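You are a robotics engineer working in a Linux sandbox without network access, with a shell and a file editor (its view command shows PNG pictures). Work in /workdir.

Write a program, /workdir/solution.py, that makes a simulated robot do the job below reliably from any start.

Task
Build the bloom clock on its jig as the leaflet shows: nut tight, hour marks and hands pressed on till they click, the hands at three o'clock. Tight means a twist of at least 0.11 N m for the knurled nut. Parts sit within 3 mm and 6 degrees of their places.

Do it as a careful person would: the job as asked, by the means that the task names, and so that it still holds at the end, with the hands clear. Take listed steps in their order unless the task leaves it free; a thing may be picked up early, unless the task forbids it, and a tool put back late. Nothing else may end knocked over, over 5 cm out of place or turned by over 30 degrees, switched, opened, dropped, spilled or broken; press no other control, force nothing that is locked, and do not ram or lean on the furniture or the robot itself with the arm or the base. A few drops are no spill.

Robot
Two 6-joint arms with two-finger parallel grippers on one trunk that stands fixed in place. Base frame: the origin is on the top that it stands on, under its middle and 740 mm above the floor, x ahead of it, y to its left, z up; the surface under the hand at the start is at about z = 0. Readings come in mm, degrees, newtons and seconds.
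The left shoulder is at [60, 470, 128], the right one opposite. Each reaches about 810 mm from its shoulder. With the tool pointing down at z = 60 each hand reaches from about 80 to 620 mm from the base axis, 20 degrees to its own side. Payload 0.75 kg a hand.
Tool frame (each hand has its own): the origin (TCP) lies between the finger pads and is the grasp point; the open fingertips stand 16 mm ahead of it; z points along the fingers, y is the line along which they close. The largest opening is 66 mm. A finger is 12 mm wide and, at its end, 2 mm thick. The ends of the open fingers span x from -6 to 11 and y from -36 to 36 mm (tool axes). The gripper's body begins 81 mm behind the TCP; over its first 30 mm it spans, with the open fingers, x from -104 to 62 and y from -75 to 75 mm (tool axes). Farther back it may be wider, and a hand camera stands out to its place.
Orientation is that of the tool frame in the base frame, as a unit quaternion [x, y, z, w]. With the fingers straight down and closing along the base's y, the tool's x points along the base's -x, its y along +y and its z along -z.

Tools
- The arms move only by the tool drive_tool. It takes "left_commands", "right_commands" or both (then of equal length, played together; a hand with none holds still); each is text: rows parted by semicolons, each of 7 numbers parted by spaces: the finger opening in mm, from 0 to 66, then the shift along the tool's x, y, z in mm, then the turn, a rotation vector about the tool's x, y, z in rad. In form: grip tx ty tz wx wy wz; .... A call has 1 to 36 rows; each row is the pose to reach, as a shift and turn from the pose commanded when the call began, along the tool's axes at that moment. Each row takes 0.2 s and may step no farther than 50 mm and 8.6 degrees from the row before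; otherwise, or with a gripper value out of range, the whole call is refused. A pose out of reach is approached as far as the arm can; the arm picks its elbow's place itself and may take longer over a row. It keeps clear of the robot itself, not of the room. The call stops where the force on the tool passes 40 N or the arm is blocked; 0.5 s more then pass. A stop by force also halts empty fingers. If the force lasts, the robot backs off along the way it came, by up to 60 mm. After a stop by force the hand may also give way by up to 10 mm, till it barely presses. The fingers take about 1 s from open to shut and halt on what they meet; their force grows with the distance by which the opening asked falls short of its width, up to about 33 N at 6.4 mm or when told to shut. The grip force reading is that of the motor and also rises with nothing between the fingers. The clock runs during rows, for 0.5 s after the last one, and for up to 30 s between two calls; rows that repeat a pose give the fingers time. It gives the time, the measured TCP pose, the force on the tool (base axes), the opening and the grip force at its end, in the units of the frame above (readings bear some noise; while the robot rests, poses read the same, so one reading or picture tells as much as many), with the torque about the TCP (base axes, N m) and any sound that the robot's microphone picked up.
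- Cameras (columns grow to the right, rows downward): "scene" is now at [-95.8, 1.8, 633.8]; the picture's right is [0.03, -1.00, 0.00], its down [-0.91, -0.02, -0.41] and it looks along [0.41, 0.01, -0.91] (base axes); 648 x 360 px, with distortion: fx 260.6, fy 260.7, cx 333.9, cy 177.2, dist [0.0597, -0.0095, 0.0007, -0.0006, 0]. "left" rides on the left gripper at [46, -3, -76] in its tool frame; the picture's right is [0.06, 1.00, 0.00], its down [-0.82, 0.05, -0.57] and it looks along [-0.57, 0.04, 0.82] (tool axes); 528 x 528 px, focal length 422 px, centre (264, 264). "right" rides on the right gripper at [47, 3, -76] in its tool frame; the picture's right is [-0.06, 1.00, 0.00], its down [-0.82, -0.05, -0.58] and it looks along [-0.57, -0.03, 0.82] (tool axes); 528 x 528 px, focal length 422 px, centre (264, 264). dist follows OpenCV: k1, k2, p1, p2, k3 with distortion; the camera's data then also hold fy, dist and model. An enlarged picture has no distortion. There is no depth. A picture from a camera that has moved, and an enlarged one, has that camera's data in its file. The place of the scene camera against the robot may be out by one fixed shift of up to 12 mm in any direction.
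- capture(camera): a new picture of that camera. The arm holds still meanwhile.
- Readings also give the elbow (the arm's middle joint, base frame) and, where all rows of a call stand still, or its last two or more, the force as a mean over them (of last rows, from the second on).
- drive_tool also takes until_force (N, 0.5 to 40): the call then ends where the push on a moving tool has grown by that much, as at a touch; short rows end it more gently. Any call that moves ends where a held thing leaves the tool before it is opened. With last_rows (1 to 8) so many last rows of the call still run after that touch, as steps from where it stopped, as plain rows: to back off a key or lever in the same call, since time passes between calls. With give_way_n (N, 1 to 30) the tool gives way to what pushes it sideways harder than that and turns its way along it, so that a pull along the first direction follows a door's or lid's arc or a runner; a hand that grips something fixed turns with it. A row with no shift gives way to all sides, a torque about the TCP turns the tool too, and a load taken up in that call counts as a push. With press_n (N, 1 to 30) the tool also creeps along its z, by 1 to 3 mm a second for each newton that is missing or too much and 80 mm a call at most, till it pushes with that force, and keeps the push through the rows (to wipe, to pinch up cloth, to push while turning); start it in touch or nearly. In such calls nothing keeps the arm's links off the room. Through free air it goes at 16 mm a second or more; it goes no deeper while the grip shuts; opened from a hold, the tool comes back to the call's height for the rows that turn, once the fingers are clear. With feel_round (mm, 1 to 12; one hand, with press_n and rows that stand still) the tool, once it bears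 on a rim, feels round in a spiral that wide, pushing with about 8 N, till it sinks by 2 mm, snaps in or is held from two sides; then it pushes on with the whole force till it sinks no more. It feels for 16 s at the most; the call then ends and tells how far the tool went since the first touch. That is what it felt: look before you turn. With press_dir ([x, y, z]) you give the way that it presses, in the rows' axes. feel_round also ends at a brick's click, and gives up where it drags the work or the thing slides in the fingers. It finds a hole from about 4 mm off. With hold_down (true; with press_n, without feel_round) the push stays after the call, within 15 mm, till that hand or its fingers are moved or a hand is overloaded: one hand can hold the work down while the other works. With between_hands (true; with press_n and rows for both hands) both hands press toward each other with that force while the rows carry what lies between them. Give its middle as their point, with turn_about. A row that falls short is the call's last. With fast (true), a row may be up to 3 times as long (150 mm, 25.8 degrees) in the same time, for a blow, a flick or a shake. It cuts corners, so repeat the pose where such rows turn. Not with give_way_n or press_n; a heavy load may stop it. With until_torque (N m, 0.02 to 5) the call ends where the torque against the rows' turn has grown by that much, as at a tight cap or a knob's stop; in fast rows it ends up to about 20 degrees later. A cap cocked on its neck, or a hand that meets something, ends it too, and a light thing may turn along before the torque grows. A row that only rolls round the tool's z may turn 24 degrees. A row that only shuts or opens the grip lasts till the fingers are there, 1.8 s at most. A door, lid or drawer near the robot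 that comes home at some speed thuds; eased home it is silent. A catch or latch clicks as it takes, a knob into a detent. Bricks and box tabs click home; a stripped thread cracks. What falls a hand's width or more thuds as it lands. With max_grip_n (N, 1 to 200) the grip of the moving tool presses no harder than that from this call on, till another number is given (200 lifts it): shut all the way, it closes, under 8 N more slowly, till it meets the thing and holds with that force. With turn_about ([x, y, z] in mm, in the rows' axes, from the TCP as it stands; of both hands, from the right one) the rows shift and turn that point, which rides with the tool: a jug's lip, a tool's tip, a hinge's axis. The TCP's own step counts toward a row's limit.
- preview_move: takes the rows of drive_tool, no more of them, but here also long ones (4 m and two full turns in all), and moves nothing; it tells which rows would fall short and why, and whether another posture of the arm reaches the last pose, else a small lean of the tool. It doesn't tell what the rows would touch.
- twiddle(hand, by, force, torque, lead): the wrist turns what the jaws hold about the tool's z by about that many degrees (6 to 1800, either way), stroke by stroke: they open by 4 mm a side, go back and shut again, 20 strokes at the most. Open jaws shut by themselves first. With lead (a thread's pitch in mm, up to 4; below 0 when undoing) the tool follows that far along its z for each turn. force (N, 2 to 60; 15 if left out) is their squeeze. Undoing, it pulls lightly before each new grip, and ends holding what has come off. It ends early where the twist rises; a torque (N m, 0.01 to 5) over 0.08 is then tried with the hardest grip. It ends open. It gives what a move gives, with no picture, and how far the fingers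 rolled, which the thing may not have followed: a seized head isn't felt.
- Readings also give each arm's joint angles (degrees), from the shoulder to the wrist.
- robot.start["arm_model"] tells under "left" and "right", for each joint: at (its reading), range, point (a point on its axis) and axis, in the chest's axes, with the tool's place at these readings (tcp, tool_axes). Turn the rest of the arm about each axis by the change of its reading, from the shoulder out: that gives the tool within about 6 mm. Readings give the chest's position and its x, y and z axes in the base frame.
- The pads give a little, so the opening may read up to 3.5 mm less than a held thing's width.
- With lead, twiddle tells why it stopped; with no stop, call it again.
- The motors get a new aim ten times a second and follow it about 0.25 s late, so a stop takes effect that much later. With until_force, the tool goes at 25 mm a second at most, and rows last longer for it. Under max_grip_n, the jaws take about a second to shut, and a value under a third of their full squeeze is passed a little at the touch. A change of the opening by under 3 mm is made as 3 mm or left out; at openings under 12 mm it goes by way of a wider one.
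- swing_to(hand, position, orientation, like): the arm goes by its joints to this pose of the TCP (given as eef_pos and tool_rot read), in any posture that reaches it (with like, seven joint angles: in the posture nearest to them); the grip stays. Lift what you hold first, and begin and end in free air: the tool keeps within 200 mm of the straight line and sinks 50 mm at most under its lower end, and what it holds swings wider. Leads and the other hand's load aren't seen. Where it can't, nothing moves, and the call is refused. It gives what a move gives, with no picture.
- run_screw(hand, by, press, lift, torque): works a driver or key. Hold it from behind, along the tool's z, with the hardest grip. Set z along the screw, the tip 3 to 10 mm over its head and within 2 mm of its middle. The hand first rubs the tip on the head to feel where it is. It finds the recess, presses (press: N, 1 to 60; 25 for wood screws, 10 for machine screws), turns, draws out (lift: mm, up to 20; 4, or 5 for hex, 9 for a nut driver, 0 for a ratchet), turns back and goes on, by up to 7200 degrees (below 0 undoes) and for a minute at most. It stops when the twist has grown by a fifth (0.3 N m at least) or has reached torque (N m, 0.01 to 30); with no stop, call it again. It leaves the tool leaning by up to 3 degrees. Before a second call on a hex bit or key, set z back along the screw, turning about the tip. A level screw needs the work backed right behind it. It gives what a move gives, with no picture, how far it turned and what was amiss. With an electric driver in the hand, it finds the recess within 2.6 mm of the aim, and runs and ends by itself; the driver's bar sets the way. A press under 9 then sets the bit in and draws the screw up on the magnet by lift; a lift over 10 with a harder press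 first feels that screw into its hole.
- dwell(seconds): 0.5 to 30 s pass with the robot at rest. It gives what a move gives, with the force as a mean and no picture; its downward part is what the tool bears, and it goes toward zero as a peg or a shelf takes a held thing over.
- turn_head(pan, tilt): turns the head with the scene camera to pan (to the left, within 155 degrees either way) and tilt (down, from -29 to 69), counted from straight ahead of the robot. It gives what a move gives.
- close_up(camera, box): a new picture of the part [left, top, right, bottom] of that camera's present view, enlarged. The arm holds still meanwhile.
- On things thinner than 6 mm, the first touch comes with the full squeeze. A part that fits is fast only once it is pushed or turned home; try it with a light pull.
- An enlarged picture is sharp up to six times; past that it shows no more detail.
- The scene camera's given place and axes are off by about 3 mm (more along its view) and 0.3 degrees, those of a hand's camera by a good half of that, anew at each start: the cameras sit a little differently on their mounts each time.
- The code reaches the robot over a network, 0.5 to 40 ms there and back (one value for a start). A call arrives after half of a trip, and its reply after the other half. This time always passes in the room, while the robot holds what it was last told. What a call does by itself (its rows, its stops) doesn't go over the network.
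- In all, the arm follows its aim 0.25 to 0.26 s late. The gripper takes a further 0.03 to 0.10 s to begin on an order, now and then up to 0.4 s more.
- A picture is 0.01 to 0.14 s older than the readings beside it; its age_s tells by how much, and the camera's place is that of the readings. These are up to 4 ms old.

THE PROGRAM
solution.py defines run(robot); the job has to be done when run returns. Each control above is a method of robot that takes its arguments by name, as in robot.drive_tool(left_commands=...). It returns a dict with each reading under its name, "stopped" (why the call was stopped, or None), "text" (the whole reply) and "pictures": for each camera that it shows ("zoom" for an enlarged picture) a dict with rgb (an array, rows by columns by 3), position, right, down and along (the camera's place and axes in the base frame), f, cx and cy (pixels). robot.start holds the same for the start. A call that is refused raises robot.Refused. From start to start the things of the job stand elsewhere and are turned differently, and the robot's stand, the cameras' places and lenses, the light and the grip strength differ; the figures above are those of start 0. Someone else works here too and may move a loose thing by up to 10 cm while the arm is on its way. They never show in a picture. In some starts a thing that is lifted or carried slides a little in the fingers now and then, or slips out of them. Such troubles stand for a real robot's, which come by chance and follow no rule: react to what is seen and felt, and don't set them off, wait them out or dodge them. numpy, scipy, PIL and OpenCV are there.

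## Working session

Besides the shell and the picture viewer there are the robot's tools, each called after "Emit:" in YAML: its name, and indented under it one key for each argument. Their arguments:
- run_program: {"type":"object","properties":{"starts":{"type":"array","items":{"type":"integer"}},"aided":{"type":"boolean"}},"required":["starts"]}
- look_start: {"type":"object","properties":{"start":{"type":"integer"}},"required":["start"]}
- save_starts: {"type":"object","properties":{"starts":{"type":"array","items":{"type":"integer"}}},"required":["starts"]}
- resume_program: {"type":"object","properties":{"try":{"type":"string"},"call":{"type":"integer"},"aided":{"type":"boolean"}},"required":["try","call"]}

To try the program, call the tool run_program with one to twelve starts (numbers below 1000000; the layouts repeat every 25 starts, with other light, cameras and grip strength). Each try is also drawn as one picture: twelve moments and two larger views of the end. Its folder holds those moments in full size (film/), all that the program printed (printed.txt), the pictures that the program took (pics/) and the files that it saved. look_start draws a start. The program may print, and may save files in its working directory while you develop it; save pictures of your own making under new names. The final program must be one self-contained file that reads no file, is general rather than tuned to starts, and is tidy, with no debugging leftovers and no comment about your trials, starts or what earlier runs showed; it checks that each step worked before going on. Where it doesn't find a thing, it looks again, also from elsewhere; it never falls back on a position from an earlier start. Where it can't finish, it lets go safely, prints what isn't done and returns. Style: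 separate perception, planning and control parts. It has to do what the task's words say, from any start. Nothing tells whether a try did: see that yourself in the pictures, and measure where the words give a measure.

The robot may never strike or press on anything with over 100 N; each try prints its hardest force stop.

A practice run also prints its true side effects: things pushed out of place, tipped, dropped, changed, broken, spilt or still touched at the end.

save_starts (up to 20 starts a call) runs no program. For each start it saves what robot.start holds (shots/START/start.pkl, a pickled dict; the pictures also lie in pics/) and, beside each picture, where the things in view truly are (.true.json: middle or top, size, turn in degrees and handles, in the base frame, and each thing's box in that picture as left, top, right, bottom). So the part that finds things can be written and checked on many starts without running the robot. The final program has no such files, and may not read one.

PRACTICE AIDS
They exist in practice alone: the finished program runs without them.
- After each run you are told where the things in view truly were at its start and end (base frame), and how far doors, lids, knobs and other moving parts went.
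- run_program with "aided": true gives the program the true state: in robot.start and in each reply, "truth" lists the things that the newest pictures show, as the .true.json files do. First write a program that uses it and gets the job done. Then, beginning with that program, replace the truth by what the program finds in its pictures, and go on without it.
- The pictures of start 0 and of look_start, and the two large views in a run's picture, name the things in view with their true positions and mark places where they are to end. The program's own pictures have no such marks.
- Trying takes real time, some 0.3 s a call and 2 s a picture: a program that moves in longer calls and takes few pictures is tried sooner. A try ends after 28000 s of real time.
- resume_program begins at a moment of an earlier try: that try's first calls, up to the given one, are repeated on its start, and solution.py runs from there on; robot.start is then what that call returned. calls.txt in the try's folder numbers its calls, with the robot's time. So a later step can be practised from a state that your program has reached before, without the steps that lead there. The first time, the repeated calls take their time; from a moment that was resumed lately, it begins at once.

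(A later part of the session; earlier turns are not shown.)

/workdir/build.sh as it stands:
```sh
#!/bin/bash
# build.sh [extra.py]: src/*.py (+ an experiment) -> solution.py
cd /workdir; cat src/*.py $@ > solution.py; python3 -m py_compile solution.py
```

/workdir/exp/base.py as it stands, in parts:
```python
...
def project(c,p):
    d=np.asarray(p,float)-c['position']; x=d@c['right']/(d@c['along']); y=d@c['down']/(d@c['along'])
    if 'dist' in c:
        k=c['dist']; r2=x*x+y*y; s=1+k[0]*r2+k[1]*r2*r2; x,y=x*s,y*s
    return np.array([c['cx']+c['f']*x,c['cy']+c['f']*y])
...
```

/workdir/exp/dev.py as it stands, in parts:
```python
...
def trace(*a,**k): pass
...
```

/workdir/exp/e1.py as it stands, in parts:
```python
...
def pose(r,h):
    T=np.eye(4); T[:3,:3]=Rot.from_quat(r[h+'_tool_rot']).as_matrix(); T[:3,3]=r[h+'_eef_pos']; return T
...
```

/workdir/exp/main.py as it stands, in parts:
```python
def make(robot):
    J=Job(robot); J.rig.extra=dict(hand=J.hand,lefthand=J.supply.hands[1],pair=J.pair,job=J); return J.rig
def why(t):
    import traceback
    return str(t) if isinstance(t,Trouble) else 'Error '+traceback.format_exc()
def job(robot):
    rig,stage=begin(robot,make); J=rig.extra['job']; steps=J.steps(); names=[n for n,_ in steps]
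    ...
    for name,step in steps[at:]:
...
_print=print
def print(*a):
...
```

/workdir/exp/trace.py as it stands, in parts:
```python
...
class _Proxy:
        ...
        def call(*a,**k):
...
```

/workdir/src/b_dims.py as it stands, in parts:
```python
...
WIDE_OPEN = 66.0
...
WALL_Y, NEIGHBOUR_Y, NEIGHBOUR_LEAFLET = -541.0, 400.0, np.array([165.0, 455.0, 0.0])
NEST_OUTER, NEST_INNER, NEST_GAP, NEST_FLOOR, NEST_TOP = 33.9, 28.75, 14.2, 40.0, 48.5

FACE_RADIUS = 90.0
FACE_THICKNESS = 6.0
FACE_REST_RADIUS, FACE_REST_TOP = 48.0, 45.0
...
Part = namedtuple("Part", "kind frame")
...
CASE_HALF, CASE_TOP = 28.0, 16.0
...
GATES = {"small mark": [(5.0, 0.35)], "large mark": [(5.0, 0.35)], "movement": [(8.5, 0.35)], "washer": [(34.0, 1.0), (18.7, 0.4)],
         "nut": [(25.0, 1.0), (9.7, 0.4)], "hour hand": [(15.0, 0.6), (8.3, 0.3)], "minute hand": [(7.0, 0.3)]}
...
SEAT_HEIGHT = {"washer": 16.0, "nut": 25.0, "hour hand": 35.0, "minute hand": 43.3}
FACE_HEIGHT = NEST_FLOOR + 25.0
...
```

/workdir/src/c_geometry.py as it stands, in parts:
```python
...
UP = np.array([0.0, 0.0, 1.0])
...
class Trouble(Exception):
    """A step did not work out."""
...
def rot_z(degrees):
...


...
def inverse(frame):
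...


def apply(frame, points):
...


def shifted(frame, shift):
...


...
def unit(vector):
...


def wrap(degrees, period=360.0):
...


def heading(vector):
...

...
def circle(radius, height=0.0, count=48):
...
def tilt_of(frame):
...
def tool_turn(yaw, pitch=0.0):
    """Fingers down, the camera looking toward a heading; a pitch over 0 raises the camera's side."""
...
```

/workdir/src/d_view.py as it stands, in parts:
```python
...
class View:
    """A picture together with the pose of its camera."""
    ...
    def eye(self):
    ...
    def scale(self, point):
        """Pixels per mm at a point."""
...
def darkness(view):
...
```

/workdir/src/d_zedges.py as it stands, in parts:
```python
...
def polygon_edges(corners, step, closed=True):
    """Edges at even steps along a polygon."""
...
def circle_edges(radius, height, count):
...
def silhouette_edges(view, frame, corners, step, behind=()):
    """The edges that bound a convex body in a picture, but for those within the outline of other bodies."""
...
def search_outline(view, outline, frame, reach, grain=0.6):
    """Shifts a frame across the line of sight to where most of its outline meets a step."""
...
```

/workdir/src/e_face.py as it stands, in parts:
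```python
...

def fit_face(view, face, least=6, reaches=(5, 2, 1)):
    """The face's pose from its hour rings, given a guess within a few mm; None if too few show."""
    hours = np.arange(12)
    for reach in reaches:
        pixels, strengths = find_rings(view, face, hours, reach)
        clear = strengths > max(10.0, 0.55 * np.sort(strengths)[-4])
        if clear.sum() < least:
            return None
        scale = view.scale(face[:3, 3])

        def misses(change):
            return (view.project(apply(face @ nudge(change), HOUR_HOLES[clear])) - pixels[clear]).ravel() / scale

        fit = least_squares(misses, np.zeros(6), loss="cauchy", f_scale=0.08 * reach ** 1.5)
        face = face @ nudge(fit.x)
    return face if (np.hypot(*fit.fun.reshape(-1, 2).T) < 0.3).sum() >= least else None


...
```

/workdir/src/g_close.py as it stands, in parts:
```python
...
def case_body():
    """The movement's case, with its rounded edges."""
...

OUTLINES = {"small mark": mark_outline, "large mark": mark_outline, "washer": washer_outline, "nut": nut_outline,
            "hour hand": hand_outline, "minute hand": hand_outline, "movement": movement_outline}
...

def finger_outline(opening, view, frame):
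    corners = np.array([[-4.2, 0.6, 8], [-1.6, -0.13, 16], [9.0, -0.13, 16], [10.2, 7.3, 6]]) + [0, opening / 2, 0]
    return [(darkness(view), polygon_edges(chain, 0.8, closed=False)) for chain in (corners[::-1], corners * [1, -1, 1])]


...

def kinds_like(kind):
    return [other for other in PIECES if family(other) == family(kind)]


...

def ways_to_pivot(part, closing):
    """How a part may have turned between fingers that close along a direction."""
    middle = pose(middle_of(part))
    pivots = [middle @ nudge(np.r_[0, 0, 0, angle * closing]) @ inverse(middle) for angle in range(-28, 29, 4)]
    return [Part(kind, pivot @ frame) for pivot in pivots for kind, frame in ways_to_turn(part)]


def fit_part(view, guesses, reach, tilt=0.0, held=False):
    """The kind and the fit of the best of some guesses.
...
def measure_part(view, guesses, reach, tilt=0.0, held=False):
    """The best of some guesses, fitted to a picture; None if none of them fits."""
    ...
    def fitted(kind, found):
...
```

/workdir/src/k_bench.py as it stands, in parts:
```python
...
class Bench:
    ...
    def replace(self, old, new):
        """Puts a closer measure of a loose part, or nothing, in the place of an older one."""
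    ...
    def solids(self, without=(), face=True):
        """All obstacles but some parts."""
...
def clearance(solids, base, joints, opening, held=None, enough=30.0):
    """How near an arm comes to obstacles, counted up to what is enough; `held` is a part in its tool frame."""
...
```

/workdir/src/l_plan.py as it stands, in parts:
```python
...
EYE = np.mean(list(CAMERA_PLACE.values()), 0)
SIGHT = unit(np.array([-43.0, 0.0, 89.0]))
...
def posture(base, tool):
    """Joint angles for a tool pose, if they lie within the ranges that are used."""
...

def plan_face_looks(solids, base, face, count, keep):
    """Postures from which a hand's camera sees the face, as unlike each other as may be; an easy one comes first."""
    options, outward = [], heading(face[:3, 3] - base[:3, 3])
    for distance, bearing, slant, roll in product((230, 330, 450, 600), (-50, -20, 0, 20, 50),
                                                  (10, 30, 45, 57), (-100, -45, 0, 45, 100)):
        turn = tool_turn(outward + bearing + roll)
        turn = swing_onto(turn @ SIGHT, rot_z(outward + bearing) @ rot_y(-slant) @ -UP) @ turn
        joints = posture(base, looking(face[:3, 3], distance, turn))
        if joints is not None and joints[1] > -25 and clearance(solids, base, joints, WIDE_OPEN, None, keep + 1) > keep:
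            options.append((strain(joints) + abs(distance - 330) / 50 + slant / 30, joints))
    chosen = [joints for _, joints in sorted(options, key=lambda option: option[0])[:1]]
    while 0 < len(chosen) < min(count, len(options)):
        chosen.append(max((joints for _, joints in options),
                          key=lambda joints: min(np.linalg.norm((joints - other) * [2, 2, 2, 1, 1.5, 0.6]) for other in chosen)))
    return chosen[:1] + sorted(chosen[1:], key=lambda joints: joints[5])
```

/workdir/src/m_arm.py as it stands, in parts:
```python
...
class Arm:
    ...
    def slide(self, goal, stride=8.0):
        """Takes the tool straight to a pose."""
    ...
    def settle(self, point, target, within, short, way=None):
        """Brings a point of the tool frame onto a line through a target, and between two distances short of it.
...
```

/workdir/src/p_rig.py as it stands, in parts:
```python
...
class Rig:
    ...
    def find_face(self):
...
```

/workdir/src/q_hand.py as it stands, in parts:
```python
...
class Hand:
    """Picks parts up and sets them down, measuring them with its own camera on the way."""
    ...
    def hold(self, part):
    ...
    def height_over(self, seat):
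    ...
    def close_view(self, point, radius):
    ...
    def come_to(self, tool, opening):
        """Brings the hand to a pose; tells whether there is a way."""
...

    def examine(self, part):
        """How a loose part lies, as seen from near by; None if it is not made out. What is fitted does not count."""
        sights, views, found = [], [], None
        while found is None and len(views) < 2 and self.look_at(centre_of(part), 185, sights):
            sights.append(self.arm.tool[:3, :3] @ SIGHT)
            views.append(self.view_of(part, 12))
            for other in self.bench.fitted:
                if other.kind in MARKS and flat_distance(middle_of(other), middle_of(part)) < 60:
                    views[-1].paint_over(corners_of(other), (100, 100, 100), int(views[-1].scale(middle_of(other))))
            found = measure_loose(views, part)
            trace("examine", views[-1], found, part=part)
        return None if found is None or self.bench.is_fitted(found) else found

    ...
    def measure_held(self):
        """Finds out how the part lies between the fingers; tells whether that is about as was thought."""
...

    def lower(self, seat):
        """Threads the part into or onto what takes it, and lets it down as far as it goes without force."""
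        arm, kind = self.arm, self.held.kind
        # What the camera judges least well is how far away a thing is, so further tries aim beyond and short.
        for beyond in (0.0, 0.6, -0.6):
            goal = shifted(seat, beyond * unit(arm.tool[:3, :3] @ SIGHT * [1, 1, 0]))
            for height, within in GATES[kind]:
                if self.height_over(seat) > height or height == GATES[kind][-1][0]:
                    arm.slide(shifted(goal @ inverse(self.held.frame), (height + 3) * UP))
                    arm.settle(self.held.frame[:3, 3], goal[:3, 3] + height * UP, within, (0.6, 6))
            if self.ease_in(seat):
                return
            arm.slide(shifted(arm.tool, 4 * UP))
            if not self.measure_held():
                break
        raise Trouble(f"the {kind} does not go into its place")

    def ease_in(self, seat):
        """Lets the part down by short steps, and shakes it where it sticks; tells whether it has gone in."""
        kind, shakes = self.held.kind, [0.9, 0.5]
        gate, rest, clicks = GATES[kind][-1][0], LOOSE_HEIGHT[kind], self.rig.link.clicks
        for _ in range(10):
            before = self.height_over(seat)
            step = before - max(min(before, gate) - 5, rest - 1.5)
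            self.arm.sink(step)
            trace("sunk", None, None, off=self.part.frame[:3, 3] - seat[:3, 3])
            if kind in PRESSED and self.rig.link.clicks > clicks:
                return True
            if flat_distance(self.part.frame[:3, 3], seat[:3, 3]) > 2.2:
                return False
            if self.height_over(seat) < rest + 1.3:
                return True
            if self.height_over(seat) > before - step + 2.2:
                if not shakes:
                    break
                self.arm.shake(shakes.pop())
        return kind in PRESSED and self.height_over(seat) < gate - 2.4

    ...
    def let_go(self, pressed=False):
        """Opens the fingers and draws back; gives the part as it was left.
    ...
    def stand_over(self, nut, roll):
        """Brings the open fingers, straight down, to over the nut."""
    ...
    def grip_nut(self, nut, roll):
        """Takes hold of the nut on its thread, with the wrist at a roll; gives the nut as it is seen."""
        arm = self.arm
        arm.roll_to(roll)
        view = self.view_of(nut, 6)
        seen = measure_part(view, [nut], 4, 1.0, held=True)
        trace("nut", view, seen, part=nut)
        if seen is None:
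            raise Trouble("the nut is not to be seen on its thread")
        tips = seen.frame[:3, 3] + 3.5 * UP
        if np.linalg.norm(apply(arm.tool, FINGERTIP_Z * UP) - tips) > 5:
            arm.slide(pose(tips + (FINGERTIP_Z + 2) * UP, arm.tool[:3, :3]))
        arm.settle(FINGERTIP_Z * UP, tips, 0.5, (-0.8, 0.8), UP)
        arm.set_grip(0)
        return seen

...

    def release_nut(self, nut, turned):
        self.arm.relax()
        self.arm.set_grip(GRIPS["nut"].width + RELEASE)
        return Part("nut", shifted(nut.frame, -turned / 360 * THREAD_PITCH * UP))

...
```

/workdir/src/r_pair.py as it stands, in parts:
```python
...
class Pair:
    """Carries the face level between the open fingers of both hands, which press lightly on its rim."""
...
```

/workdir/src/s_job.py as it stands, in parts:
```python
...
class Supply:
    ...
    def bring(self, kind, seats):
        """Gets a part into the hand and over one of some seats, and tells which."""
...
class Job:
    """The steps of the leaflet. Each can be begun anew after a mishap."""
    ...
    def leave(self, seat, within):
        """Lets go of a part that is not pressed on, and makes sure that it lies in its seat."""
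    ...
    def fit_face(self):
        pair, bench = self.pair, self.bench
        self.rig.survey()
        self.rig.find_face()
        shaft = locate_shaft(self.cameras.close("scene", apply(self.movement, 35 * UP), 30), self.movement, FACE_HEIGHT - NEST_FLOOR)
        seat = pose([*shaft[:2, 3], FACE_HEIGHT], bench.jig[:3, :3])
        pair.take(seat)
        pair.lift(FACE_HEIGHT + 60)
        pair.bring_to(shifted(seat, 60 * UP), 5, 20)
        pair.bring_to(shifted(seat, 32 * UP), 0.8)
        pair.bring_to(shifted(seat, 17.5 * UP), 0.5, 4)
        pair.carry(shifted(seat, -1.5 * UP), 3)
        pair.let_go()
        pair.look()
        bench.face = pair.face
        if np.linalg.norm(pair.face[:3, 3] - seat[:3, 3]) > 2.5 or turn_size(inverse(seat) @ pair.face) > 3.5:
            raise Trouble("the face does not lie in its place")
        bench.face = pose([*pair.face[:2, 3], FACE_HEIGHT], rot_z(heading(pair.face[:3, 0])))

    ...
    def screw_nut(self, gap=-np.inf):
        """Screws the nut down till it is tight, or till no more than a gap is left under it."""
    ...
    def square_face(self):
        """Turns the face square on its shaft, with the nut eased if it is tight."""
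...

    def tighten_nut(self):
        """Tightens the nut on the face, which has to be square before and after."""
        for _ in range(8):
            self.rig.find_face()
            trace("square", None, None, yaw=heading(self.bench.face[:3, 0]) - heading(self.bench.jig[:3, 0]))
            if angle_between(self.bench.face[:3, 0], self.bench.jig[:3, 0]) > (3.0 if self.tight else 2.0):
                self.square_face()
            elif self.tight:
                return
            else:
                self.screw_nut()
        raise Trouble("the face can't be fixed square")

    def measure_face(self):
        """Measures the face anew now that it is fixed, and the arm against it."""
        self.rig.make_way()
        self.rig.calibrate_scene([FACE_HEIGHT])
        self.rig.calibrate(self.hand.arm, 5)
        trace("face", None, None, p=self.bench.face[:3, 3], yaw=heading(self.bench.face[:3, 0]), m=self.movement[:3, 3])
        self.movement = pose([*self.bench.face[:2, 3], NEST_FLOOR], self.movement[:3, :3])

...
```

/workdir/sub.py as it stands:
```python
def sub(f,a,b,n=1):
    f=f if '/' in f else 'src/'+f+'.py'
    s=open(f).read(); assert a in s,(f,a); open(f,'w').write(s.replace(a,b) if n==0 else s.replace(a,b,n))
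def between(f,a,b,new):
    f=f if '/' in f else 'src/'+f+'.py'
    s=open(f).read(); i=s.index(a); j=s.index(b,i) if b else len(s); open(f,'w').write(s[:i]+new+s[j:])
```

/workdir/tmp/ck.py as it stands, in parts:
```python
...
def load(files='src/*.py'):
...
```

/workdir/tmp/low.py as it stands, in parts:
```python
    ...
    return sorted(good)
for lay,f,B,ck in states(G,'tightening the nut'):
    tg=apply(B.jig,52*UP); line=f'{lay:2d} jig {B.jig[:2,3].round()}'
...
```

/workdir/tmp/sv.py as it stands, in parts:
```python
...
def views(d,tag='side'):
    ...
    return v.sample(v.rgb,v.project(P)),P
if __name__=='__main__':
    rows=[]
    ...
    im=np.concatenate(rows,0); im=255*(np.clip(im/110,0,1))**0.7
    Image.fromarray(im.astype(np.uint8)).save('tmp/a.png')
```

```bash
cd /workdir; cat > tmp/ed.py <<'E'
from sub import *
sub('b_dims','''NEST_FLOOR, NEST_TOP = 33.9, 28.75, 14.2, 40.0, 48.5
''','''NEST_FLOOR, NEST_TOP = 33.9, 28.75, 14.2, 40.0, 48.5
# The movement also fits with its corners between the nest's brackets; the nut's twist then leaves it turned by so much.
ASKEW = -54.0
''')
sub('g_close','''OUTLINES = {''','''def case_sides(view, frame):
    """The upright edges of the movement's case, as they show between the nest and the face."""
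    band = np.clip(case_body(), [-np.inf, -np.inf, NEST_TOP - NEST_FLOOR + 1], [np.inf, np.inf, CASE_TOP - 2])
    edges = silhouette_edges(view, frame, band, 0.4)
    return [(darkness(view), edges[np.abs(edges[:, 1, 2]) > 0.9])]


OUTLINES = {''')
sub('g_close','''def kinds_like(kind):''','''def looks_askew(view, seat):
    """Whether the movement's case, seen from the side, is as wide as it is when askew; None if that is not plain."""
    square, askew = (search_outline(view, case_sides, seat @ pose(rotation=rot_z(turn)), 2.5, 0.5).share for turn in (0, ASKEW))
    trace("side", view, None, seat=seat, square=square, askew=askew)
    return False if square > 0.6 else True if askew > 0.6 and square < 0.35 else None


def kinds_like(kind):''')
sub('g_close','''def ways_to_pivot(part, closing):''','''def ways_to_ride(nut):
    """How the nut may stand if the clock has since ridden up onto the nest's brackets, or has come down from there."""
    return [Part(nut.kind, shifted(nut.frame, way * (NEST_TOP - NEST_FLOOR) * UP)) for way in (0, -1, -0.5, 0.5, 1)]


def ways_to_pivot(part, closing):''')
sub('l_plan','''def plan_face_looks(''','''def plan_side_looks(solids, base, jig):
    """Tool poses from which the hand's camera sees under the face, straight onto a side of the nest; near ones come first."""
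    for distance, bearing, pitch in product((230, 270, 310, 350), range(0, 360, 90), (-46, -54)):
        turn = tool_turn(bearing, pitch)
        tool = jig @ pose(rot_z(bearing) @ [-distance, 0, NEST_TOP + 4.5 + distance / 15] - turn @ EYE, turn)
        joints = posture(base, tool)
        if joints is not None and clearance(solids, base, joints, WIDE_OPEN) > 15:
            yield tool


def plan_face_looks(''')
sub('q_hand','''    def examine(self, part):''','''    def side_views(self, point):
        """Pictures of a point under the face, each from another place."""
        for tool in filter(self.arm.reaches, plan_side_looks(self.bench.solids(), self.arm.base, self.bench.jig)):
            if self.come_to(tool, WIDE_OPEN):
                yield self.close_view(point, 55)

    def examine(self, part):''')
between('q_hand','''    def lower(self, seat):''','''    def ease_in(self, seat):''','''    def lower(self, seat):
        """Threads the part into or onto what takes it, and lets it down as far as it goes without force."""
        arm, kind = self.arm, self.held.kind
        # What the camera judges least well is how far away a thing is, so further tries aim beyond and short.
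        for beyond in (0.0, 0.6, -0.6):
            if self.thread(seat, shifted(seat, beyond * unit(arm.tool[:3, :3] @ SIGHT * [1, 1, 0]))):
                return
            arm.slide(shifted(arm.tool, 4 * UP))
            if not self.measure_held():
                break
        raise Trouble(f"the {kind} does not go into its place")

    def thread(self, seat, goal):
        """Brings the part true over a goal at each gate on the way to its seat; tells whether it has then gone in."""
        gates = GATES[self.held.kind]
        for height, within in gates:
            if self.height_over(seat) > height or height == gates[-1][0]:
                self.arm.slide(shifted(goal @ inverse(self.held.frame), (height + 3) * UP))
                self.arm.settle(self.held.frame[:3, 3], goal[:3, 3] + height * UP, within, (0.6, 6))
        return self.ease_in(seat)

''')
sub('q_hand','''seen = measure_part(view, [nut], 4, 1.0, held=True)''','''seen = measure_part(view, ways_to_ride(nut), 4, 1.0, held=True)''')
sub('q_hand','''    def release_nut(self, nut, turned):''','''    def reseat(self, nut, seat, skew):
        """Lifts the clock by its tight nut, and lets the movement, which is so far askew, square into its seat.

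        If it does not go in, it is put back as it was.
        """
        arm = self.arm
        foot = self.grip_nut(nut, 0).frame[:3, 3] - SEAT_HEIGHT["nut"] * UP
        self.hold(Part("movement", pose(foot, seat[:3, :3] @ rot_z(skew))))
        try:
            for turn in (0, 3, -3, skew + 45 + ASKEW + 18):
                goal = seat @ pose(rotation=rot_z(turn))
                arm.slide(shifted(arm.tool, (15 - self.height_over(seat)) * UP))
                arm.slide(shifted(goal @ inverse(self.held.frame), 15 * UP))
                if self.thread(seat, goal):
                    return
            raise Trouble("the movement does not go square into its nest")
        finally:
            self.let_go()

    def release_nut(self, nut, turned):''')
sub('q_hand','skew + 45 + ASKEW + 18','45 * np.sign(skew)')
between('s_job','''    def tighten_nut(self):''','''    def measure_face(self):''','''    def is_askew(self):
        """Looks under the face, and tells whether the movement has been turned in its nest."""
        seat = pose(self.movement[:3, 3], self.bench.jig[:3, :3])
        for hand in self.supply.hands:
            for view in hand.side_views(apply(seat, 12 * UP)):
                askew = looks_askew(view, seat)
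                if askew is not None:
                    return askew
        raise Trouble("the movement is not to be seen under the face")

    def face_turn(self):
        """Looks at the face, and tells by how much it is turned on the jig."""
        self.rig.find_face()
        return wrap(heading(self.bench.face[:3, 0]) - heading(self.bench.jig[:3, 0]))

    def square_movement(self):
        """Fixes the face on the movement, and turns both the way that leaves the face nearest to square."""
        self.screw_nut()
        if self.is_askew():
            turn, nut = self.face_turn(), self.bench.fitted[-1]
            skew = min((ASKEW, ASKEW + 90), key=lambda skew: abs(turn - skew))
            self.hand.stand_over(nut, 0)
            self.hand.reseat(nut, pose(self.movement[:3, 3], self.bench.jig[:3, :3]), skew)

    def tighten_nut(self):
        """Tightens the nut on the face, which has to be square before and after; so has the movement, which may ride up."""
        for _ in range(10):
            turn = abs(self.face_turn())
            trace("square", None, None, yaw=heading(self.bench.face[:3, 0]) - heading(self.bench.jig[:3, 0]), z=self.bench.face[2, 3])
            if self.bench.face[2, 3] > FACE_HEIGHT + 4 or (self.tight or turn > 15) and self.is_askew():
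                self.square_movement()
            elif turn > (3.0 if self.tight else 2.0):
                self.square_face()
            elif self.tight:
                return
            else:
                self.screw_nut()
        raise Trouble("the face can't be fixed square")

''')
E
PYTHONPATH=. python3 tmp/ed.py; cat > tmp/t1.py <<'E'
import sys,time; sys.path.insert(0,'tmp')
from sv import *
for d in (3,16,8,6):
    for v,kw,arms in views('runs/078_start%d'%d):
        if kw['b']==90:
            seat=pose(kw['m'][:3,3],kw['jig'][:3,:3])
            print(d,v.eye.round(),[round(search_outline(v,case_sides,seat@pose(rotation=rot_z(t)),2.5,0.5).share,2) for t in (0,ASKEW,-45)],looks_askew(v,seat))
# the nut's guesses, on stored views
import re
n=0; worst=0
for t in sorted(glob.glob('runs/0[4-7]*/trace.txt')):
    d=os.path.dirname(t)
    if int(d[5:8])<46: continue
    ks=[int(l.split()[0]) for l in open(t) if re.match(r' *\d+ t=\d+ nut ',l)]
    odd=d[5:] in('046_start29','050_start53','078_start16')
    for k in (ks if odd else ks[1::5]):
        f=f'{d}/v{k:03d}.pkl'
        if not os.path.exists(f): continue
        x=pickle.load(open(f,'rb')); v=View.__new__(View); v.__dict__.update(x[1]); v.rgb=v.rgb.astype(np.float32)
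        nut=Part(*x[3]['part']); t0=time.time(); a=fit_part(v,[nut],4,1.0,True)[1]; b=fit_part(v,ways_to_ride(nut),4,1.0,True)[1]; n+=1
        dd=np.linalg.norm(a.frame[:3,3]-b.frame[:3,3])
        if dd>0.25 or (odd and k in ks[:5]): print(d,k,a.frame[:3,3].round(1),round(a.share,2),b.frame[:3,3].round(1),round(b.share,2),round(tilt_of(b.frame),1),f'{time.time()-t0:.1f}s')
print(n)
E
python3 tmp/t1.py
```

```text
3 [ 355. -288.   85.] [0.08, 0.08, 0.49] None
3 [ 355. -287.   71.] [0.78, 0.92, 0.4] False
16 [ 304. -291.   86.] [0.16, 0.13, 0.14] None
16 [ 304. -292.   70.] [0.19, 1.0, 1.0] True
8 [ 300. -292.   85.] [0.11, 0.14, 0.16] None
8 [ 300. -293.   68.] [0.2, 1.0, 1.0] True
6 [ 354. -337.   85.] [0.08, 0.13, 0.15] None
6 [ 355. -337.   70.] [0.66, 1.0, 1.0] False
runs/046_start29 47 [310.5 -60.5  71.1] 0.97 [310.4 -60.5  71. ] 0.98 0.2 0.1s
runs/046_start29 49 [310.  -60.1  70.1] 0.98 [310.  -60.1  70.1] 0.98 0.3 0.1s
runs/046_start29 52 [308.9 -61.1  72.5] 0.73 [310.7 -60.5  75.8] 0.81 1.1 0.1s
runs/046_start29 54 [308.9 -61.7  73.4] 0.77 [309.8 -61.6  74.8] 0.86 1.6 0.1s
runs/046_start29 56 [309.7 -62.4  72.5] 0.77 [309.  -62.7  71.1] 0.78 5.4 0.1s
runs/050_start53 61 [359.2 -60.   71.4] 0.91 [359.1 -60.   71.3] 0.92 0.1 0.1s
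runs/050_start53 63 [358.8 -60.2  70.5] 0.97 [358.8 -60.2  70.5] 0.97 0.2 0.1s
runs/050_start53 66 [355.5 -59.8  73.9] 0.7 [355.5 -59.8  74.6] 0.77 1.6 0.1s
runs/050_start53 68 [358.5 -59.9  69.9] 0.97 [358.5 -59.9  69.9] 0.97 0.1 0.1s
runs/050_start53 70 [358.7 -59.5  68.9] 0.92 [358.6 -59.5  68.8] 0.95 0.4 0.1s
runs/050_start67 73 [313.5 -62.5  66.1] 0.89 [313.6 -62.4  66.3] 0.91 0.3 0.1s
runs/078_start16 53 [306.6 -62.9  71.2] 0.95 [306.6 -62.9  71.2] 0.95 0.4 0.1s
runs/078_start16 56 [307.2 -66.   73.9] 0.7 [310.9 -64.4  79.3] 0.97 0.0 0.1s
runs/078_start16 58 [307.1 -62.6  70.2] 0.88 [307.1 -62.6  70.2] 0.88 0.5 0.1s
runs/078_start16 60 [306.6 -62.4  69.2] 0.92 [306.6 -62.4  69.1] 0.94 0.2 0.1s
runs/078_start16 62 [306.6 -62.5  68.2] 0.92 [306.7 -62.5  68.3] 0.94 0.3 0.1s
runs/078_start6 196 [ 357.7 -107.6   65.2] 0.89 [ 357.  -107.3   66.5] 0.94 1.3 0.1s
runs/078_start6 440 [ 357.7 -107.7   65.1] 0.88 [ 357.6 -107.6   65.4] 0.91 0.2 0.1s
148
```

```bash
cd /workdir; cat > tmp/ed.py <<'E'
from sub import *
sub('g_close','''def finger_outline(''','''def nest_side(view, frame):
    """The side of the nest that faces a camera, and the face's rim over it; the frame lies in the nest's floor."""
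    height, toward = NEST_TOP - NEST_FLOOR, rot_z(90 * round(heading(apply(inverse(frame), view.eye)) / 90))
    half = np.array([(NEST_OUTER, NEST_OUTER, -12), (NEST_OUTER, NEST_OUTER, height), (NEST_OUTER, NEST_GAP, height), (NEST_OUTER, NEST_GAP, 0)])
    rims = [circle_edges(FACE_RADIUS, FACE_HEIGHT - NEST_FLOOR - depth, 200) for depth in (0, FACE_THICKNESS)]
    edges = [polygon_edges(half * [1, side, 1], 1.0, closed=False) for side in (-1, 1)] + [rim[rim[:, 0, 0] > 84] for rim in rims]
    return [(view.rgb, np.concatenate(edges) @ toward.T)]


def finger_outline(''')
between('g_close','''def looks_askew(view, seat):''','''def kinds_like(kind):''','''def looks_askew(view, seat):
    """Whether the movement's case, seen from the side, is as wide as it is when askew; None if that is not plain."""
    seat = search_outline(view, nest_side, seat, 4, 0.5).frame
    square, askew = (search_outline(view, case_sides, seat @ pose(rotation=rot_z(turn)), 1.0, 0.5).share for turn in (0, ASKEW))
    trace("side", view, None, seat=seat, square=square, askew=askew)
    return None if abs(square - askew) < 0.35 else askew > square


''')
E
PYTHONPATH=. python3 tmp/ed.py; cat > tmp/t1.py <<'E'
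import sys,time; sys.path.insert(0,'tmp')
from sv import *
ims=[]
def report(name,v,seat):
    f=search_outline(v,nest_side,seat,4,0.5); seat2=f.frame
    S=[search_outline(v,case_sides,seat2@pose(rotation=rot_z(t)),1.0,0.5) for t in (0,ASKEW)]
    print(name,(v.eye-seat[:3,3]+[0,0,40]).round(),'nest',round(f.share,2),(seat2-seat)[:3,3].round(1),[round(s.share,2) for s in S],looks_askew(v,seat))
    im=(255*np.clip(v.rgb/130,0,1)**0.7).astype(np.uint8)
    for fr,o,c in ((seat2,nest_side,(0,255,0)),(S[0].frame,case_sides,(255,0,0)),(S[1].frame,case_sides,(0,100,255))):
        for _,e in o(v,fr):
            for p in v.project(apply(fr,e[:,0])): cv2.circle(im,tuple(int(x) for x in p),1,c,-1)
    c=v.project(apply(seat,10*UP)); s=v.scale(seat[:3,3]); w,h=int(55*s),int(22*s)
    M=np.array([[480/(2*w),0,240-c[0]*480/(2*w)],[0,480/(2*w),96-c[1]*480/(2*w)]])
    ims.append(cv2.warpAffine(im,M,(480,192))[::-1,::-1])
def sheet(cols=4):
    while len(ims)%cols: ims.append(ims[0]*0)
    Image.fromarray(np.concatenate([np.concatenate(ims[i:i+cols],1) for i in range(0,len(ims),cols)],0)).save('tmp/a.png')
if __name__=='__main__':
  for d in (3,16,8,6):
    for v,kw,arms in views('runs/078_start%d'%d):
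        if kw['b']==90 and v.eye[2]<80: report(d,v,pose(kw['m'][:3,3],kw['jig'][:3,:3]))
  sheet(2)
E
python3 tmp/t1.py
```

```text
3 [  -3. -228.   71.] nest 0.87 [ 0.8 -0.   0. ] [0.72, 0.05] False
16 [  -2. -229.   70.] nest 0.84 [ 0.2 -0.1 -0.5] [0.18, 0.81] True
8 [  -4. -228.   68.] nest 0.84 [ 0.7 -0.  -0.1] [0.07, 1.0] True
6 [  -0. -229.   70.] nest 0.81 [3.1 0.  0.2] [0.13, 0.85] True
```

View /workdir/tmp/a.png

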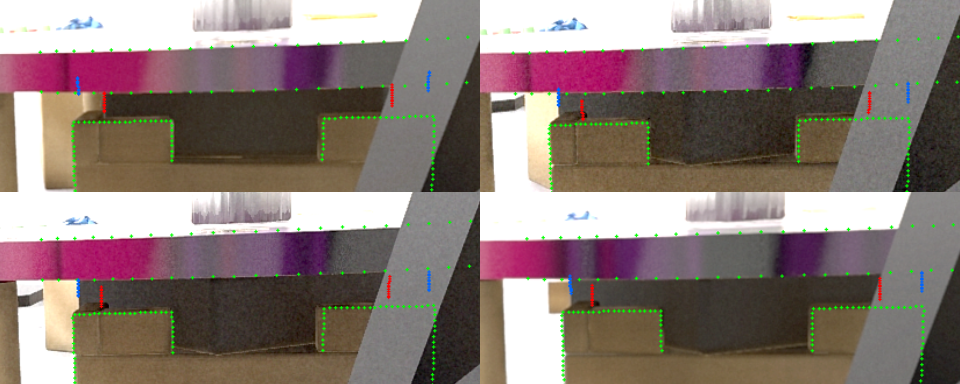

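```bash
cd /workdir; cat > tmp/ed.py <<'E'
from sub import *
sub('g_close','[np.inf, np.inf, CASE_TOP - 2])','[np.inf, np.inf, CASE_TOP - 3])')
sub('l_plan','NEST_TOP + 4.5 + distance / 15]','NEST_TOP + 6 + distance / 20]')
E
PYTHONPATH=. python3 tmp/ed.py
cat > exp/side.py <<'E'
START=int([p for p in os.path.basename(os.getcwd()).split('_') if p.startswith('start')][0][5:]) if 'start' in os.getcwd() else 0
STAGE,FACE={8:(45,0),6:(41,41),11:(-45,-45),2:(45,0),5:(45,45),13:(-45,-45)}.get(START,(0,0))
def _fm(self):
    seat = self.supply.bring("movement", [(0, pose([*self.bench.jig[:2, 3], NEST_FLOOR], self.bench.jig[:3, :3]@rot_z(STAGE)))])
    self.hand.lower(seat)
    self.leave(seat, 2.5)
    self.movement = self.bench.fitted[-1].frame
Job.fit_movement=_fm
_ff=Job.fit_face
def _face(self):
    jig=self.bench.jig; take=Pair.take; b2=Pair.bring_to; carry=Pair.carry
    if FACE:
        import inspect,textwrap
        src=textwrap.dedent(inspect.getsource(_ff)).replace('FACE_HEIGHT], bench.jig[:3, :3])','FACE_HEIGHT], bench.jig[:3, :3]@rot_z(FACE))')
        L={}; exec(src,globals(),L); L['fit_face'](self)
    else: _ff(self)
    allviews(self)
Job.fit_face=_face
def truth(rig,tag):
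    r=rig.link.call('capture',camera='right')
    _print(tag,[(t['name'][:12],t['yaw'],t['centre'],t['tilt']) for t in r.get('truth',[]) if any(w in t['name'] for w in('movement','face'))])
def allviews(J):
    seat=pose(J.movement[:3,3],J.bench.jig[:3,:3]); out=[]
    for hand in J.supply.hands:
        for v in islice(hand.side_views(apply(seat,12*UP)),0,8 if hand is J.hand else 2): out.append(looks_askew(v,seat))
    _print('views',out)
_rs=Hand.reseat
def _reseat(self,*a):
    truth(self.rig,'before'); trace('reseat',None,None,skew=a[2])
    try: _rs(self,*a)
    finally: truth(self.rig,'after')
Hand.reseat=_reseat
STOP='tightening the nut'
_job=job
def job(robot):
    _job(robot)
    J=_R[0].extra['job']
    if STAGE: allviews(J)
    J.hand.stand_over(J.bench.fitted[-1],0); truth(J.rig,'end')
E
./build.sh exp/trace.py exp/main.py exp/side.py
```

```text
(no output)
```

Emit:
run_program:
  starts: [8,6,11,2,16,0]
  aided: true

```text
start 8: the program ran to its end; ended at 1589 s after 1154 calls; force stops 0; side effects: none; picture: runs/079_start8/film.png
truly, at the start (base frame, mm): clock movement middle [143.0, -185.0, 25.0], turned -144.0 degrees; rubber washer middle [353.0, -357.0, 23.0], turned -90.0 degrees; painted clock face middle [267.0, 205.0, 48.0], turned -125.0 degrees; knurled nut middle [152.0, -262.0, 5.0], turned 68.0 degrees; large hour mark middle [377.0, -161.0, 7.0], turned 170.0 degrees; small hour mark middle [130.0, -91.0, 7.0], turned 121.0 degrees; small hour mark middle [215.0, -178.0, 7.0], turned -140.0 degrees; large hour mark middle [389.0, -247.0, 14.0], turned -90.0 degrees; small hour mark middle [284.0, -307.0, 6.0], turned 89.0 degrees; small hour mark middle [258.0, -231.0, 7.0], turned -6.0 degrees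; large hour mark middle [389.0, -283.0, 14.0], turned -90.0 degrees; small hour mark middle [200.0, -119.0, 7.0], turned 111.0 degrees; small hour mark middle [353.0, -247.0, 14.0], turned -90.0 degrees; large hour mark middle [389.0, -319.0, 14.0], turned -90.0 degrees; small hour mark middle [240.0, -270.0, 7.0], turned -121.0 degrees; small hour mark middle [353.0, -319.0, 14.0], turned -90.0 degrees
truly, at the end (base frame, mm): clock movement middle [308.0, -60.0, 65.0], turned 179.0 degrees; painted clock face middle [309.0, -59.0, 62.0], turned -90.0 degrees; knurled nut middle [308.0, -60.0, 69.0], turned 15.0 degrees; large hour mark middle [377.0, -161.0, 7.0], turned 170.0 degrees; small hour mark middle [130.0, -91.0, 7.0], turned 121.0 degrees; small hour mark middle [215.0, -178.0, 7.0], turned -140.0 degrees; large hour mark middle [389.0, -247.0, 14.0], turned -90.0 degrees; small hour mark middle [284.0, -307.0, 6.0], turned 89.0 degrees; small hour mark middle [258.0, -231.0, 7.0], turned -6.0 degrees; large hour mark middle [389.0, -283.0, 14.0], turned -90.0 degrees; small hour mark middle [200.0, -119.0, 7.0], turned 111.0 degrees; large hour mark middle [389.0, -319.0, 14.0], turned -90.0 degrees; small hour mark middle [240.0, -270.0, 7.0], turned -121.0 degrees; hour hand middle [252.0, -392.0, 4.0], turned -105.0 degrees; minute hand middle [86.0, -315.0, 4.0], turned 51.0 degrees; pin holder middle [353.0, -283.0, 13.0], turned -90.0 degrees
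views [True, True, True, True, True, True]
before [('clock moveme', -144.0, [308.0, -60.0, 65.0], 0), ('painted cloc', -91.0, [308.0, -59.0, 62.0], 0)]
after [('clock moveme', -140.0, [308.0, -61.0, 65.0], 0), ('painted cloc', -87.0, [308.0, -61.0, 62.0], 0)]
before [('clock moveme', -145.0, [308.0, -60.0, 65.0], 0), ('painted cloc', -92.0, [308.0, -59.0, 62.0], 0)]
after [('clock moveme', -180.0, [308.0, -60.0, 65.0], 0), ('painted cloc', -127.0, [308.0, -60.0, 62.0], 0)]
before [('clock moveme', 179.0, [308.0, -60.0, 65.0], 0), ('painted cloc', -128.0, [308.0, -60.0, 62.0], 0)]
after [('clock moveme', -127.0, [308.0, -60.0, 65.0], 0), ('painted cloc', -75.0, [308.0, -60.0, 62.0], 0)]
before [('clock moveme', -144.0, [308.0, -60.0, 65.0], 0), ('painted cloc', -92.0, [308.0, -59.0, 62.0], 0)]
after [('clock moveme', 180.0, [307.0, -61.0, 65.0], 0), ('painted cloc', -127.0, [308.0, -60.0, 62.0], 0)]
FAILED at tightening the nut
views [None, None, None, None, None, True]
end [('clock moveme', 179.0, [308.0, -60.0, 65.0], 0), ('painted cloc', -90.0, [309.0, -59.0, 62.0], 0)]

start 6: the program ran to its end; ended at 671 s after 508 calls; force stops 0; side effects: none; picture: runs/079_start6/film.png
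truly, at the start (base frame, mm): clock movement middle [183.0, -356.0, 25.0], turned -70.0 degrees; rubber washer middle [403.0, -407.0, 23.0], turned -90.0 degrees; painted clock face middle [403.0, 158.0, 48.0], turned -77.0 degrees; knurled nut middle [240.0, -239.0, 5.0], turned -91.0 degrees; large hour mark middle [503.0, -145.0, 7.0], turned 57.0 degrees; small hour mark middle [253.0, -192.0, 7.0], turned 171.0 degrees; small hour mark middle [309.0, -236.0, 7.0], turned -80.0 degrees; large hour mark middle [439.0, -297.0, 14.0], turned -90.0 degrees; small hour mark middle [335.0, -316.0, 6.0], turned 91.0 degrees; small hour mark middle [367.0, -369.0, 14.0], turned -90.0 degrees; large hour mark middle [512.0, -289.0, 7.0], turned -76.0 degrees; small hour mark middle [437.0, -260.0, 14.0], turned -164.0 degrees; large hour mark middle [544.0, -376.0, 7.0], turned 50.0 degrees; small hour mark middle [403.0, -333.0, 14.0], turned -90.0 degrees; small hour mark middle [403.0, -369.0, 14.0], turned -90.0 degrees; hour hand middle [291.0, -336.0, 4.0], turned -170.0 degrees
truly, at the end (base frame, mm): clock movement middle [358.0, -112.0, 71.0], turned -128.0 degrees; rubber washer middle [357.0, -112.0, 64.0], turned -52.0 degrees; painted clock face middle [357.0, -112.0, 68.0], turned -43.0 degrees; knurled nut middle [359.0, -112.0, 76.0], turned -106.0 degrees; large hour mark middle [503.0, -145.0, 7.0], turned 57.0 degrees; large hour mark middle [439.0, -297.0, 14.0], turned -90.0 degrees; large hour mark middle [512.0, -289.0, 7.0], turned -76.0 degrees; large hour mark middle [544.0, -376.0, 7.0], turned 50.0 degrees; hour hand middle [291.0, -336.0, 4.0], turned -170.0 degrees; minute hand middle [232.0, -464.0, 4.0], turned -68.0 degrees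; pin holder middle [403.0, -333.0, 13.0], turned -90.0 degrees; face rest middle [403.0, 158.0, 23.0], turned -77.0 degrees; oak frame strip middle [358.0, 361.0, 11.0], turned -1.0 degrees; leaflet middle [665.0, -74.0, 133.0], turned -85.0 degrees; oak frame strip middle [362.0, 413.0, 11.0], turned -179.0 degrees; oak frame strip middle [362.0, 309.0, 11.0], turned 180.0 degrees
views [True, None, True, True, True, True]
before [('clock moveme', -144.0, [358.0, -110.0, 65.0], 0), ('painted cloc', -59.0, [357.0, -110.0, 62.0], 0)]
after [('clock moveme', -128.0, [358.0, -112.0, 71.0], 5), ('painted cloc', -43.0, [357.0, -112.0, 68.0], 5), ('face rest', -77.0, [403.0, 158.0, 23.0], 0)]
FAILED at tightening the nut
views [None, True, None, None, True, None]
end [('clock moveme', -128.0, [358.0, -112.0, 71.0], 5), ('painted cloc', -43.0, [357.0, -112.0, 68.0], 5), ('face rest', -77.0, [403.0, 158.0, 23.0], 0)]

start 11: the program ran to its end; ended at 312 s after 331 calls; force stops 0; side effects: none; picture: runs/079_start11/film.png
truly, at the start (base frame, mm): clock movement middle [124.0, -144.0, 25.0], turned -80.0 degrees; rubber washer middle [403.0, -407.0, 23.0], turned -90.0 degrees; painted clock face middle [347.0, 73.0, 48.0], turned -56.0 degrees; knurled nut middle [276.0, -393.0, 5.0], turned -155.0 degrees; large hour mark middle [439.0, -261.0, 14.0], turned -90.0 degrees; small hour mark middle [367.0, -261.0, 14.0], turned -90.0 degrees; small hour mark middle [367.0, -297.0, 14.0], turned -90.0 degrees; large hour mark middle [439.0, -297.0, 14.0], turned -90.0 degrees; small hour mark middle [367.0, -333.0, 14.0], turned -90.0 degrees; small hour mark middle [209.0, -306.0, 7.0], turned -175.0 degrees; large hour mark middle [484.0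, -354.0, 7.0], turned 129.0 degrees; small hour mark middle [403.0, -297.0, 14.0], turned -90.0 degrees; large hour mark middle [342.0, -520.0, 7.0], turned -109.0 degrees; small hour mark middle [227.0, -351.0, 7.0], turned 136.0 degrees; small hour mark middle [312.0, -349.0, 7.0], turned 35.0 degrees; hour hand middle [143.0, -323.0, 4.0], turned 159.0 degrees
truly, at the end (base frame, mm): clock movement middle [357.0, -112.0, 65.0], turned -135.0 degrees; rubber washer middle [357.0, -112.0, 58.0], turned -59.0 degrees; painted clock face middle [347.0, 73.0, 48.0], turned -56.0 degrees; knurled nut middle [276.0, -393.0, 5.0], turned -155.0 degrees; large hour mark middle [439.0, -261.0, 14.0], turned -90.0 degrees; small hour mark middle [367.0, -261.0, 14.0], turned -90.0 degrees; small hour mark middle [367.0, -297.0, 14.0], turned -90.0 degrees; large hour mark middle [439.0, -297.0, 14.0], turned -90.0 degrees; small hour mark middle [367.0, -333.0, 14.0], turned -90.0 degrees; small hour mark middle [209.0, -306.0, 7.0], turned -175.0 degrees; large hour mark middle [484.0, -354.0, 7.0], turned 129.0 degrees; small hour mark middle [403.0, -297.0, 14.0], turned -90.0 degrees; large hour mark middle [342.0, -520.0, 7.0], turned -109.0 degrees; small hour mark middle [227.0, -351.0, 7.0], turned 136.0 degrees; small hour mark middle [312.0, -349.0, 7.0], turned 35.0 degrees; hour hand middle [143.0, -323.0, 4.0], turned 159.0 degrees
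FAILED at face
views [True, True, None, None, True, None, None, None]
end [('clock moveme', -135.0, [357.0, -112.0, 65.0], 0), ('painted cloc', -56.0, [347.0, 73.0, 48.0], 0)]

start 2: the program ran to its end; ended at 2791 s after 1790 calls; force stops 0; side effects: none; picture: runs/079_start2/film.png
truly, at the start (base frame, mm): clock movement middle [414.0, 36.0, 25.0], turned -70.0 degrees; rubber washer middle [353.0, -357.0, 23.0], turned -90.0 degrees; painted clock face middle [304.0, 209.0, 48.0], turned -69.0 degrees; knurled nut middle [92.0, -225.0, 5.0], turned -154.0 degrees; large hour mark middle [405.0, -166.0, 7.0], turned 31.0 degrees; small hour mark middle [180.0, -190.0, 7.0], turned -84.0 degrees; small hour mark middle [317.0, -247.0, 14.0], turned -90.0 degrees; large hour mark middle [389.0, -247.0, 14.0], turned -90.0 degrees; small hour mark middle [153.0, -310.0, 7.0], turned 129.0 degrees; small hour mark middle [179.0, -375.0, 7.0], turned -74.0 degrees; large hour mark middle [389.0, -283.0, 14.0], turned -90.0 degrees; small hour mark middle [245.0, -208.0, 7.0], turned -110.0 degrees; small hour mark middle [268.0, -261.0, 7.0], turned -171.0 degrees; large hour mark middle [459.0, -382.0, 7.0], turned -31.0 degrees; small hour mark middle [353.0, -283.0, 14.0], turned -90.0 degrees; small hour mark middle [285.0, -294.0, 6.0], turned -92.0 degrees
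truly, at the end (base frame, mm): clock movement middle [278.0, -92.0, 74.0], turned -130.0 degrees; rubber washer middle [278.0, -91.0, 67.0], turned -114.0 degrees; painted clock face middle [277.0, -92.0, 71.0], turned -129.0 degrees; knurled nut middle [278.0, -92.0, 79.0], turned 126.0 degrees; large hour mark middle [405.0, -166.0, 7.0], turned 31.0 degrees; small hour mark middle [180.0, -190.0, 7.0], turned -84.0 degrees; small hour mark middle [317.0, -247.0, 14.0], turned -90.0 degrees; large hour mark middle [389.0, -247.0, 14.0], turned -90.0 degrees; small hour mark middle [153.0, -310.0, 7.0], turned 129.0 degrees; small hour mark middle [179.0, -375.0, 7.0], turned -74.0 degrees; large hour mark middle [389.0, -283.0, 14.0], turned -90.0 degrees; small hour mark middle [245.0, -208.0, 7.0], turned -110.0 degrees; small hour mark middle [268.0, -261.0, 7.0], turned -171.0 degrees; large hour mark middle [459.0, -382.0, 7.0], turned -31.0 degrees; small hour mark middle [353.0, -283.0, 14.0], turned -90.0 degrees; small hour mark middle [285.0, -294.0, 6.0], turned -92.0 degrees
views [True, True, True, True, True, True, True]
before [('clock moveme', -54.0, [308.0, -60.0, 65.0], 0), ('painted cloc', -93.0, [308.0, -60.0, 62.0], 0)]
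after [('clock moveme', -90.0, [307.0, -61.0, 65.0], 0), ('painted cloc', -129.0, [307.0, -60.0, 62.0], 0)]
before [('clock moveme', -91.0, [308.0, -60.0, 65.0], 0), ('painted cloc', -91.0, [308.0, -61.0, 62.0], 0)]
after [('clock moveme', -126.0, [308.0, -60.0, 65.0], 0), ('painted cloc', -126.0, [308.0, -61.0, 62.0], 0)]
before [('clock moveme', -145.0, [308.0, -60.0, 65.0], 0), ('painted cloc', -144.0, [307.0, -60.0, 62.0], 0)]
after [('clock moveme', -90.0, [308.0, -60.0, 65.0], 0), ('painted cloc', -90.0, [307.0, -61.0, 62.0], 0)]
before [('clock moveme', -91.0, [308.0, -60.0, 65.0], 0), ('painted cloc', -91.0, [308.0, -61.0, 62.0], 0)]
after [('clock moveme', -107.0, [307.0, -65.0, 73.0], 5), ('painted cloc', -106.0, [307.0, -65.0, 70.0], 5)]
FAILED at tightening the nut
views [None, True, None, None, True, True]
end [('clock moveme', -130.0, [278.0, -92.0, 74.0], 0), ('painted cloc', -129.0, [277.0, -92.0, 71.0], 0)]

start 16: the program ran to its end; ended at 840 s after 581 calls; force stops 0; side effects: none; picture: runs/079_start16/film.png
truly, at the start (base frame, mm): clock movement middle [470.0, -237.0, 25.0], turned -165.0 degrees; rubber washer middle [357.0, -359.0, 23.0], turned -91.0 degrees; painted clock face middle [278.0, 109.0, 48.0], turned -62.0 degrees; knurled nut middle [112.0, -159.0, 5.0], turned -77.0 degrees; large hour mark middle [402.0, -185.0, 8.0], turned 176.0 degrees; small hour mark middle [323.0, -248.0, 14.0], turned -91.0 degrees; large hour mark middle [395.0, -250.0, 14.0], turned -91.0 degrees; large hour mark middle [394.0, -286.0, 14.0], turned -91.0 degrees; small hour mark middle [360.0, -213.0, 14.0], turned -91.0 degrees; small hour mark middle [290.0, -276.0, 6.0], turned -91.0 degrees; large hour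 mark middle [394.0, -322.0, 14.0], turned -91.0 degrees; small hour mark middle [358.0, -285.0, 14.0], turned -91.0 degrees; hour hand middle [151.0, -228.0, 4.0], turned -67.0 degrees; minute hand middle [218.0, -395.0, 4.0], turned 41.0 degrees; oak frame strip middle [312.0, 463.0, 11.0], turned -179.0 degrees; oak frame strip middle [308.0, 515.0, 11.0], turned 0.0 degrees
truly, at the end (base frame, mm): clock movement middle [308.0, -60.0, 65.0], turned 179.0 degrees; painted clock face middle [308.0, -60.0, 62.0], turned -92.0 degrees; knurled nut middle [308.0, -60.0, 69.0], turned -104.0 degrees; large hour mark middle [402.0, -185.0, 8.0], turned 176.0 degrees; large hour mark middle [395.0, -250.0, 14.0], turned -91.0 degrees; large hour mark middle [394.0, -286.0, 14.0], turned -91.0 degrees; large hour mark middle [394.0, -322.0, 14.0], turned -91.0 degrees; hour hand middle [151.0, -228.0, 4.0], turned -67.0 degrees; minute hand middle [218.0, -395.0, 4.0], turned 41.0 degrees; face rest middle [278.0, 109.0, 23.0], turned -62.0 degrees; pin holder middle [358.0, -284.0, 13.0], turned -91.0 degrees; leaflet middle [569.0, 58.0, 133.0], turned -81.0 degrees; oak frame strip middle [312.0, 359.0, 11.0], turned -180.0 degrees; oak frame strip middle [308.0, 411.0, 11.0], turned -1.0 degrees; oak frame strip middle [312.0, 463.0, 11.0], turned -179.0 degrees; oak frame strip middle [308.0, 515.0, 11.0], turned 0.0 degrees
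views [None, None, None, None, True, True, None, None]
done
end [('clock moveme', 179.0, [308.0, -60.0, 65.0], 0), ('painted cloc', -92.0, [308.0, -60.0, 62.0], 0), ('face rest', -62.0, [278.0, 109.0, 23.0], 0)]

start 0: the program ran to its end; ended at 535 s after 404 calls; force stops 0; side effects: none; picture: runs/079_start0/film.png
truly, at the start (base frame, mm): clock movement middle [197.0, -165.0, 25.0], turned 7.0 degrees; rubber washer middle [353.0, -357.0, 23.0], turned -90.0 degrees; painted clock face middle [250.0, 177.0, 48.0], turned -124.0 degrees; knurled nut middle [252.0, -284.0, 5.0], turned -14.0 degrees; large hour mark middle [427.0, -141.0, 7.0], turned -92.0 degrees; small hour mark middle [233.0, -239.0, 7.0], turned -153.0 degrees; large hour mark middle [454.0, -228.0, 7.0], turned -1.0 degrees; small hour mark middle [317.0, -283.0, 14.0], turned -90.0 degrees; small hour mark middle [269.0, -338.0, 7.0], turned -66.0 degrees; large hour mark middle [494.0, -352.0, 7.0], turned 22.0 degrees; small hour mark middle [272.0, -184.0, 7.0], turned 124.0 degrees; small hour mark middle [353.0, -247.0, 14.0], turned -90.0 degrees; large hour mark middle [389.0, -319.0, 14.0], turned -90.0 degrees; small hour mark middle [353.0, -283.0, 14.0], turned -90.0 degrees; small hour mark middle [466.0, -282.0, 7.0], turned -144.0 degrees; hour hand middle [148.0, -296.0, 4.0], turned 35.0 degrees
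truly, at the end (base frame, mm): clock movement middle [308.0, -60.0, 65.0], turned -1.0 degrees; painted clock face middle [309.0, -60.0, 62.0], turned -91.0 degrees; knurled nut middle [308.0, -60.0, 69.0], turned -10.0 degrees; small hour mark middle [233.0, -239.0, 7.0], turned -153.0 degrees; large hour mark middle [454.0, -228.0, 7.0], turned -1.0 degrees; small hour mark middle [317.0, -283.0, 14.0], turned -90.0 degrees; small hour mark middle [269.0, -338.0, 7.0], turned -66.0 degrees; large hour mark middle [494.0, -352.0, 7.0], turned 22.0 degrees; small hour mark middle [272.0, -184.0, 7.0], turned 124.0 degrees; large hour mark middle [389.0, -319.0, 14.0], turned -90.0 degrees; hour hand middle [148.0, -296.0, 4.0], turned 35.0 degrees; minute hand middle [218.0, -434.0, 4.0], turned -146.0 degrees; pin holder middle [353.0, -283.0, 13.0], turned -90.0 degrees; face rest middle [250.0, 177.0, 23.0], turned -124.0 degrees; leaflet middle [601.0, -87.0, 133.0], turned -87.0 degrees; oak frame strip middle [312.0, 359.0, 11.0], turned 180.0 degrees
views [False, False, None, None, None, None]
done
end [('clock moveme', -1.0, [308.0, -60.0, 65.0], 0), ('painted cloc', -91.0, [309.0, -60.0, 62.0], 0), ('face rest', -124.0, [250.0, 177.0, 23.0], 0)]
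```

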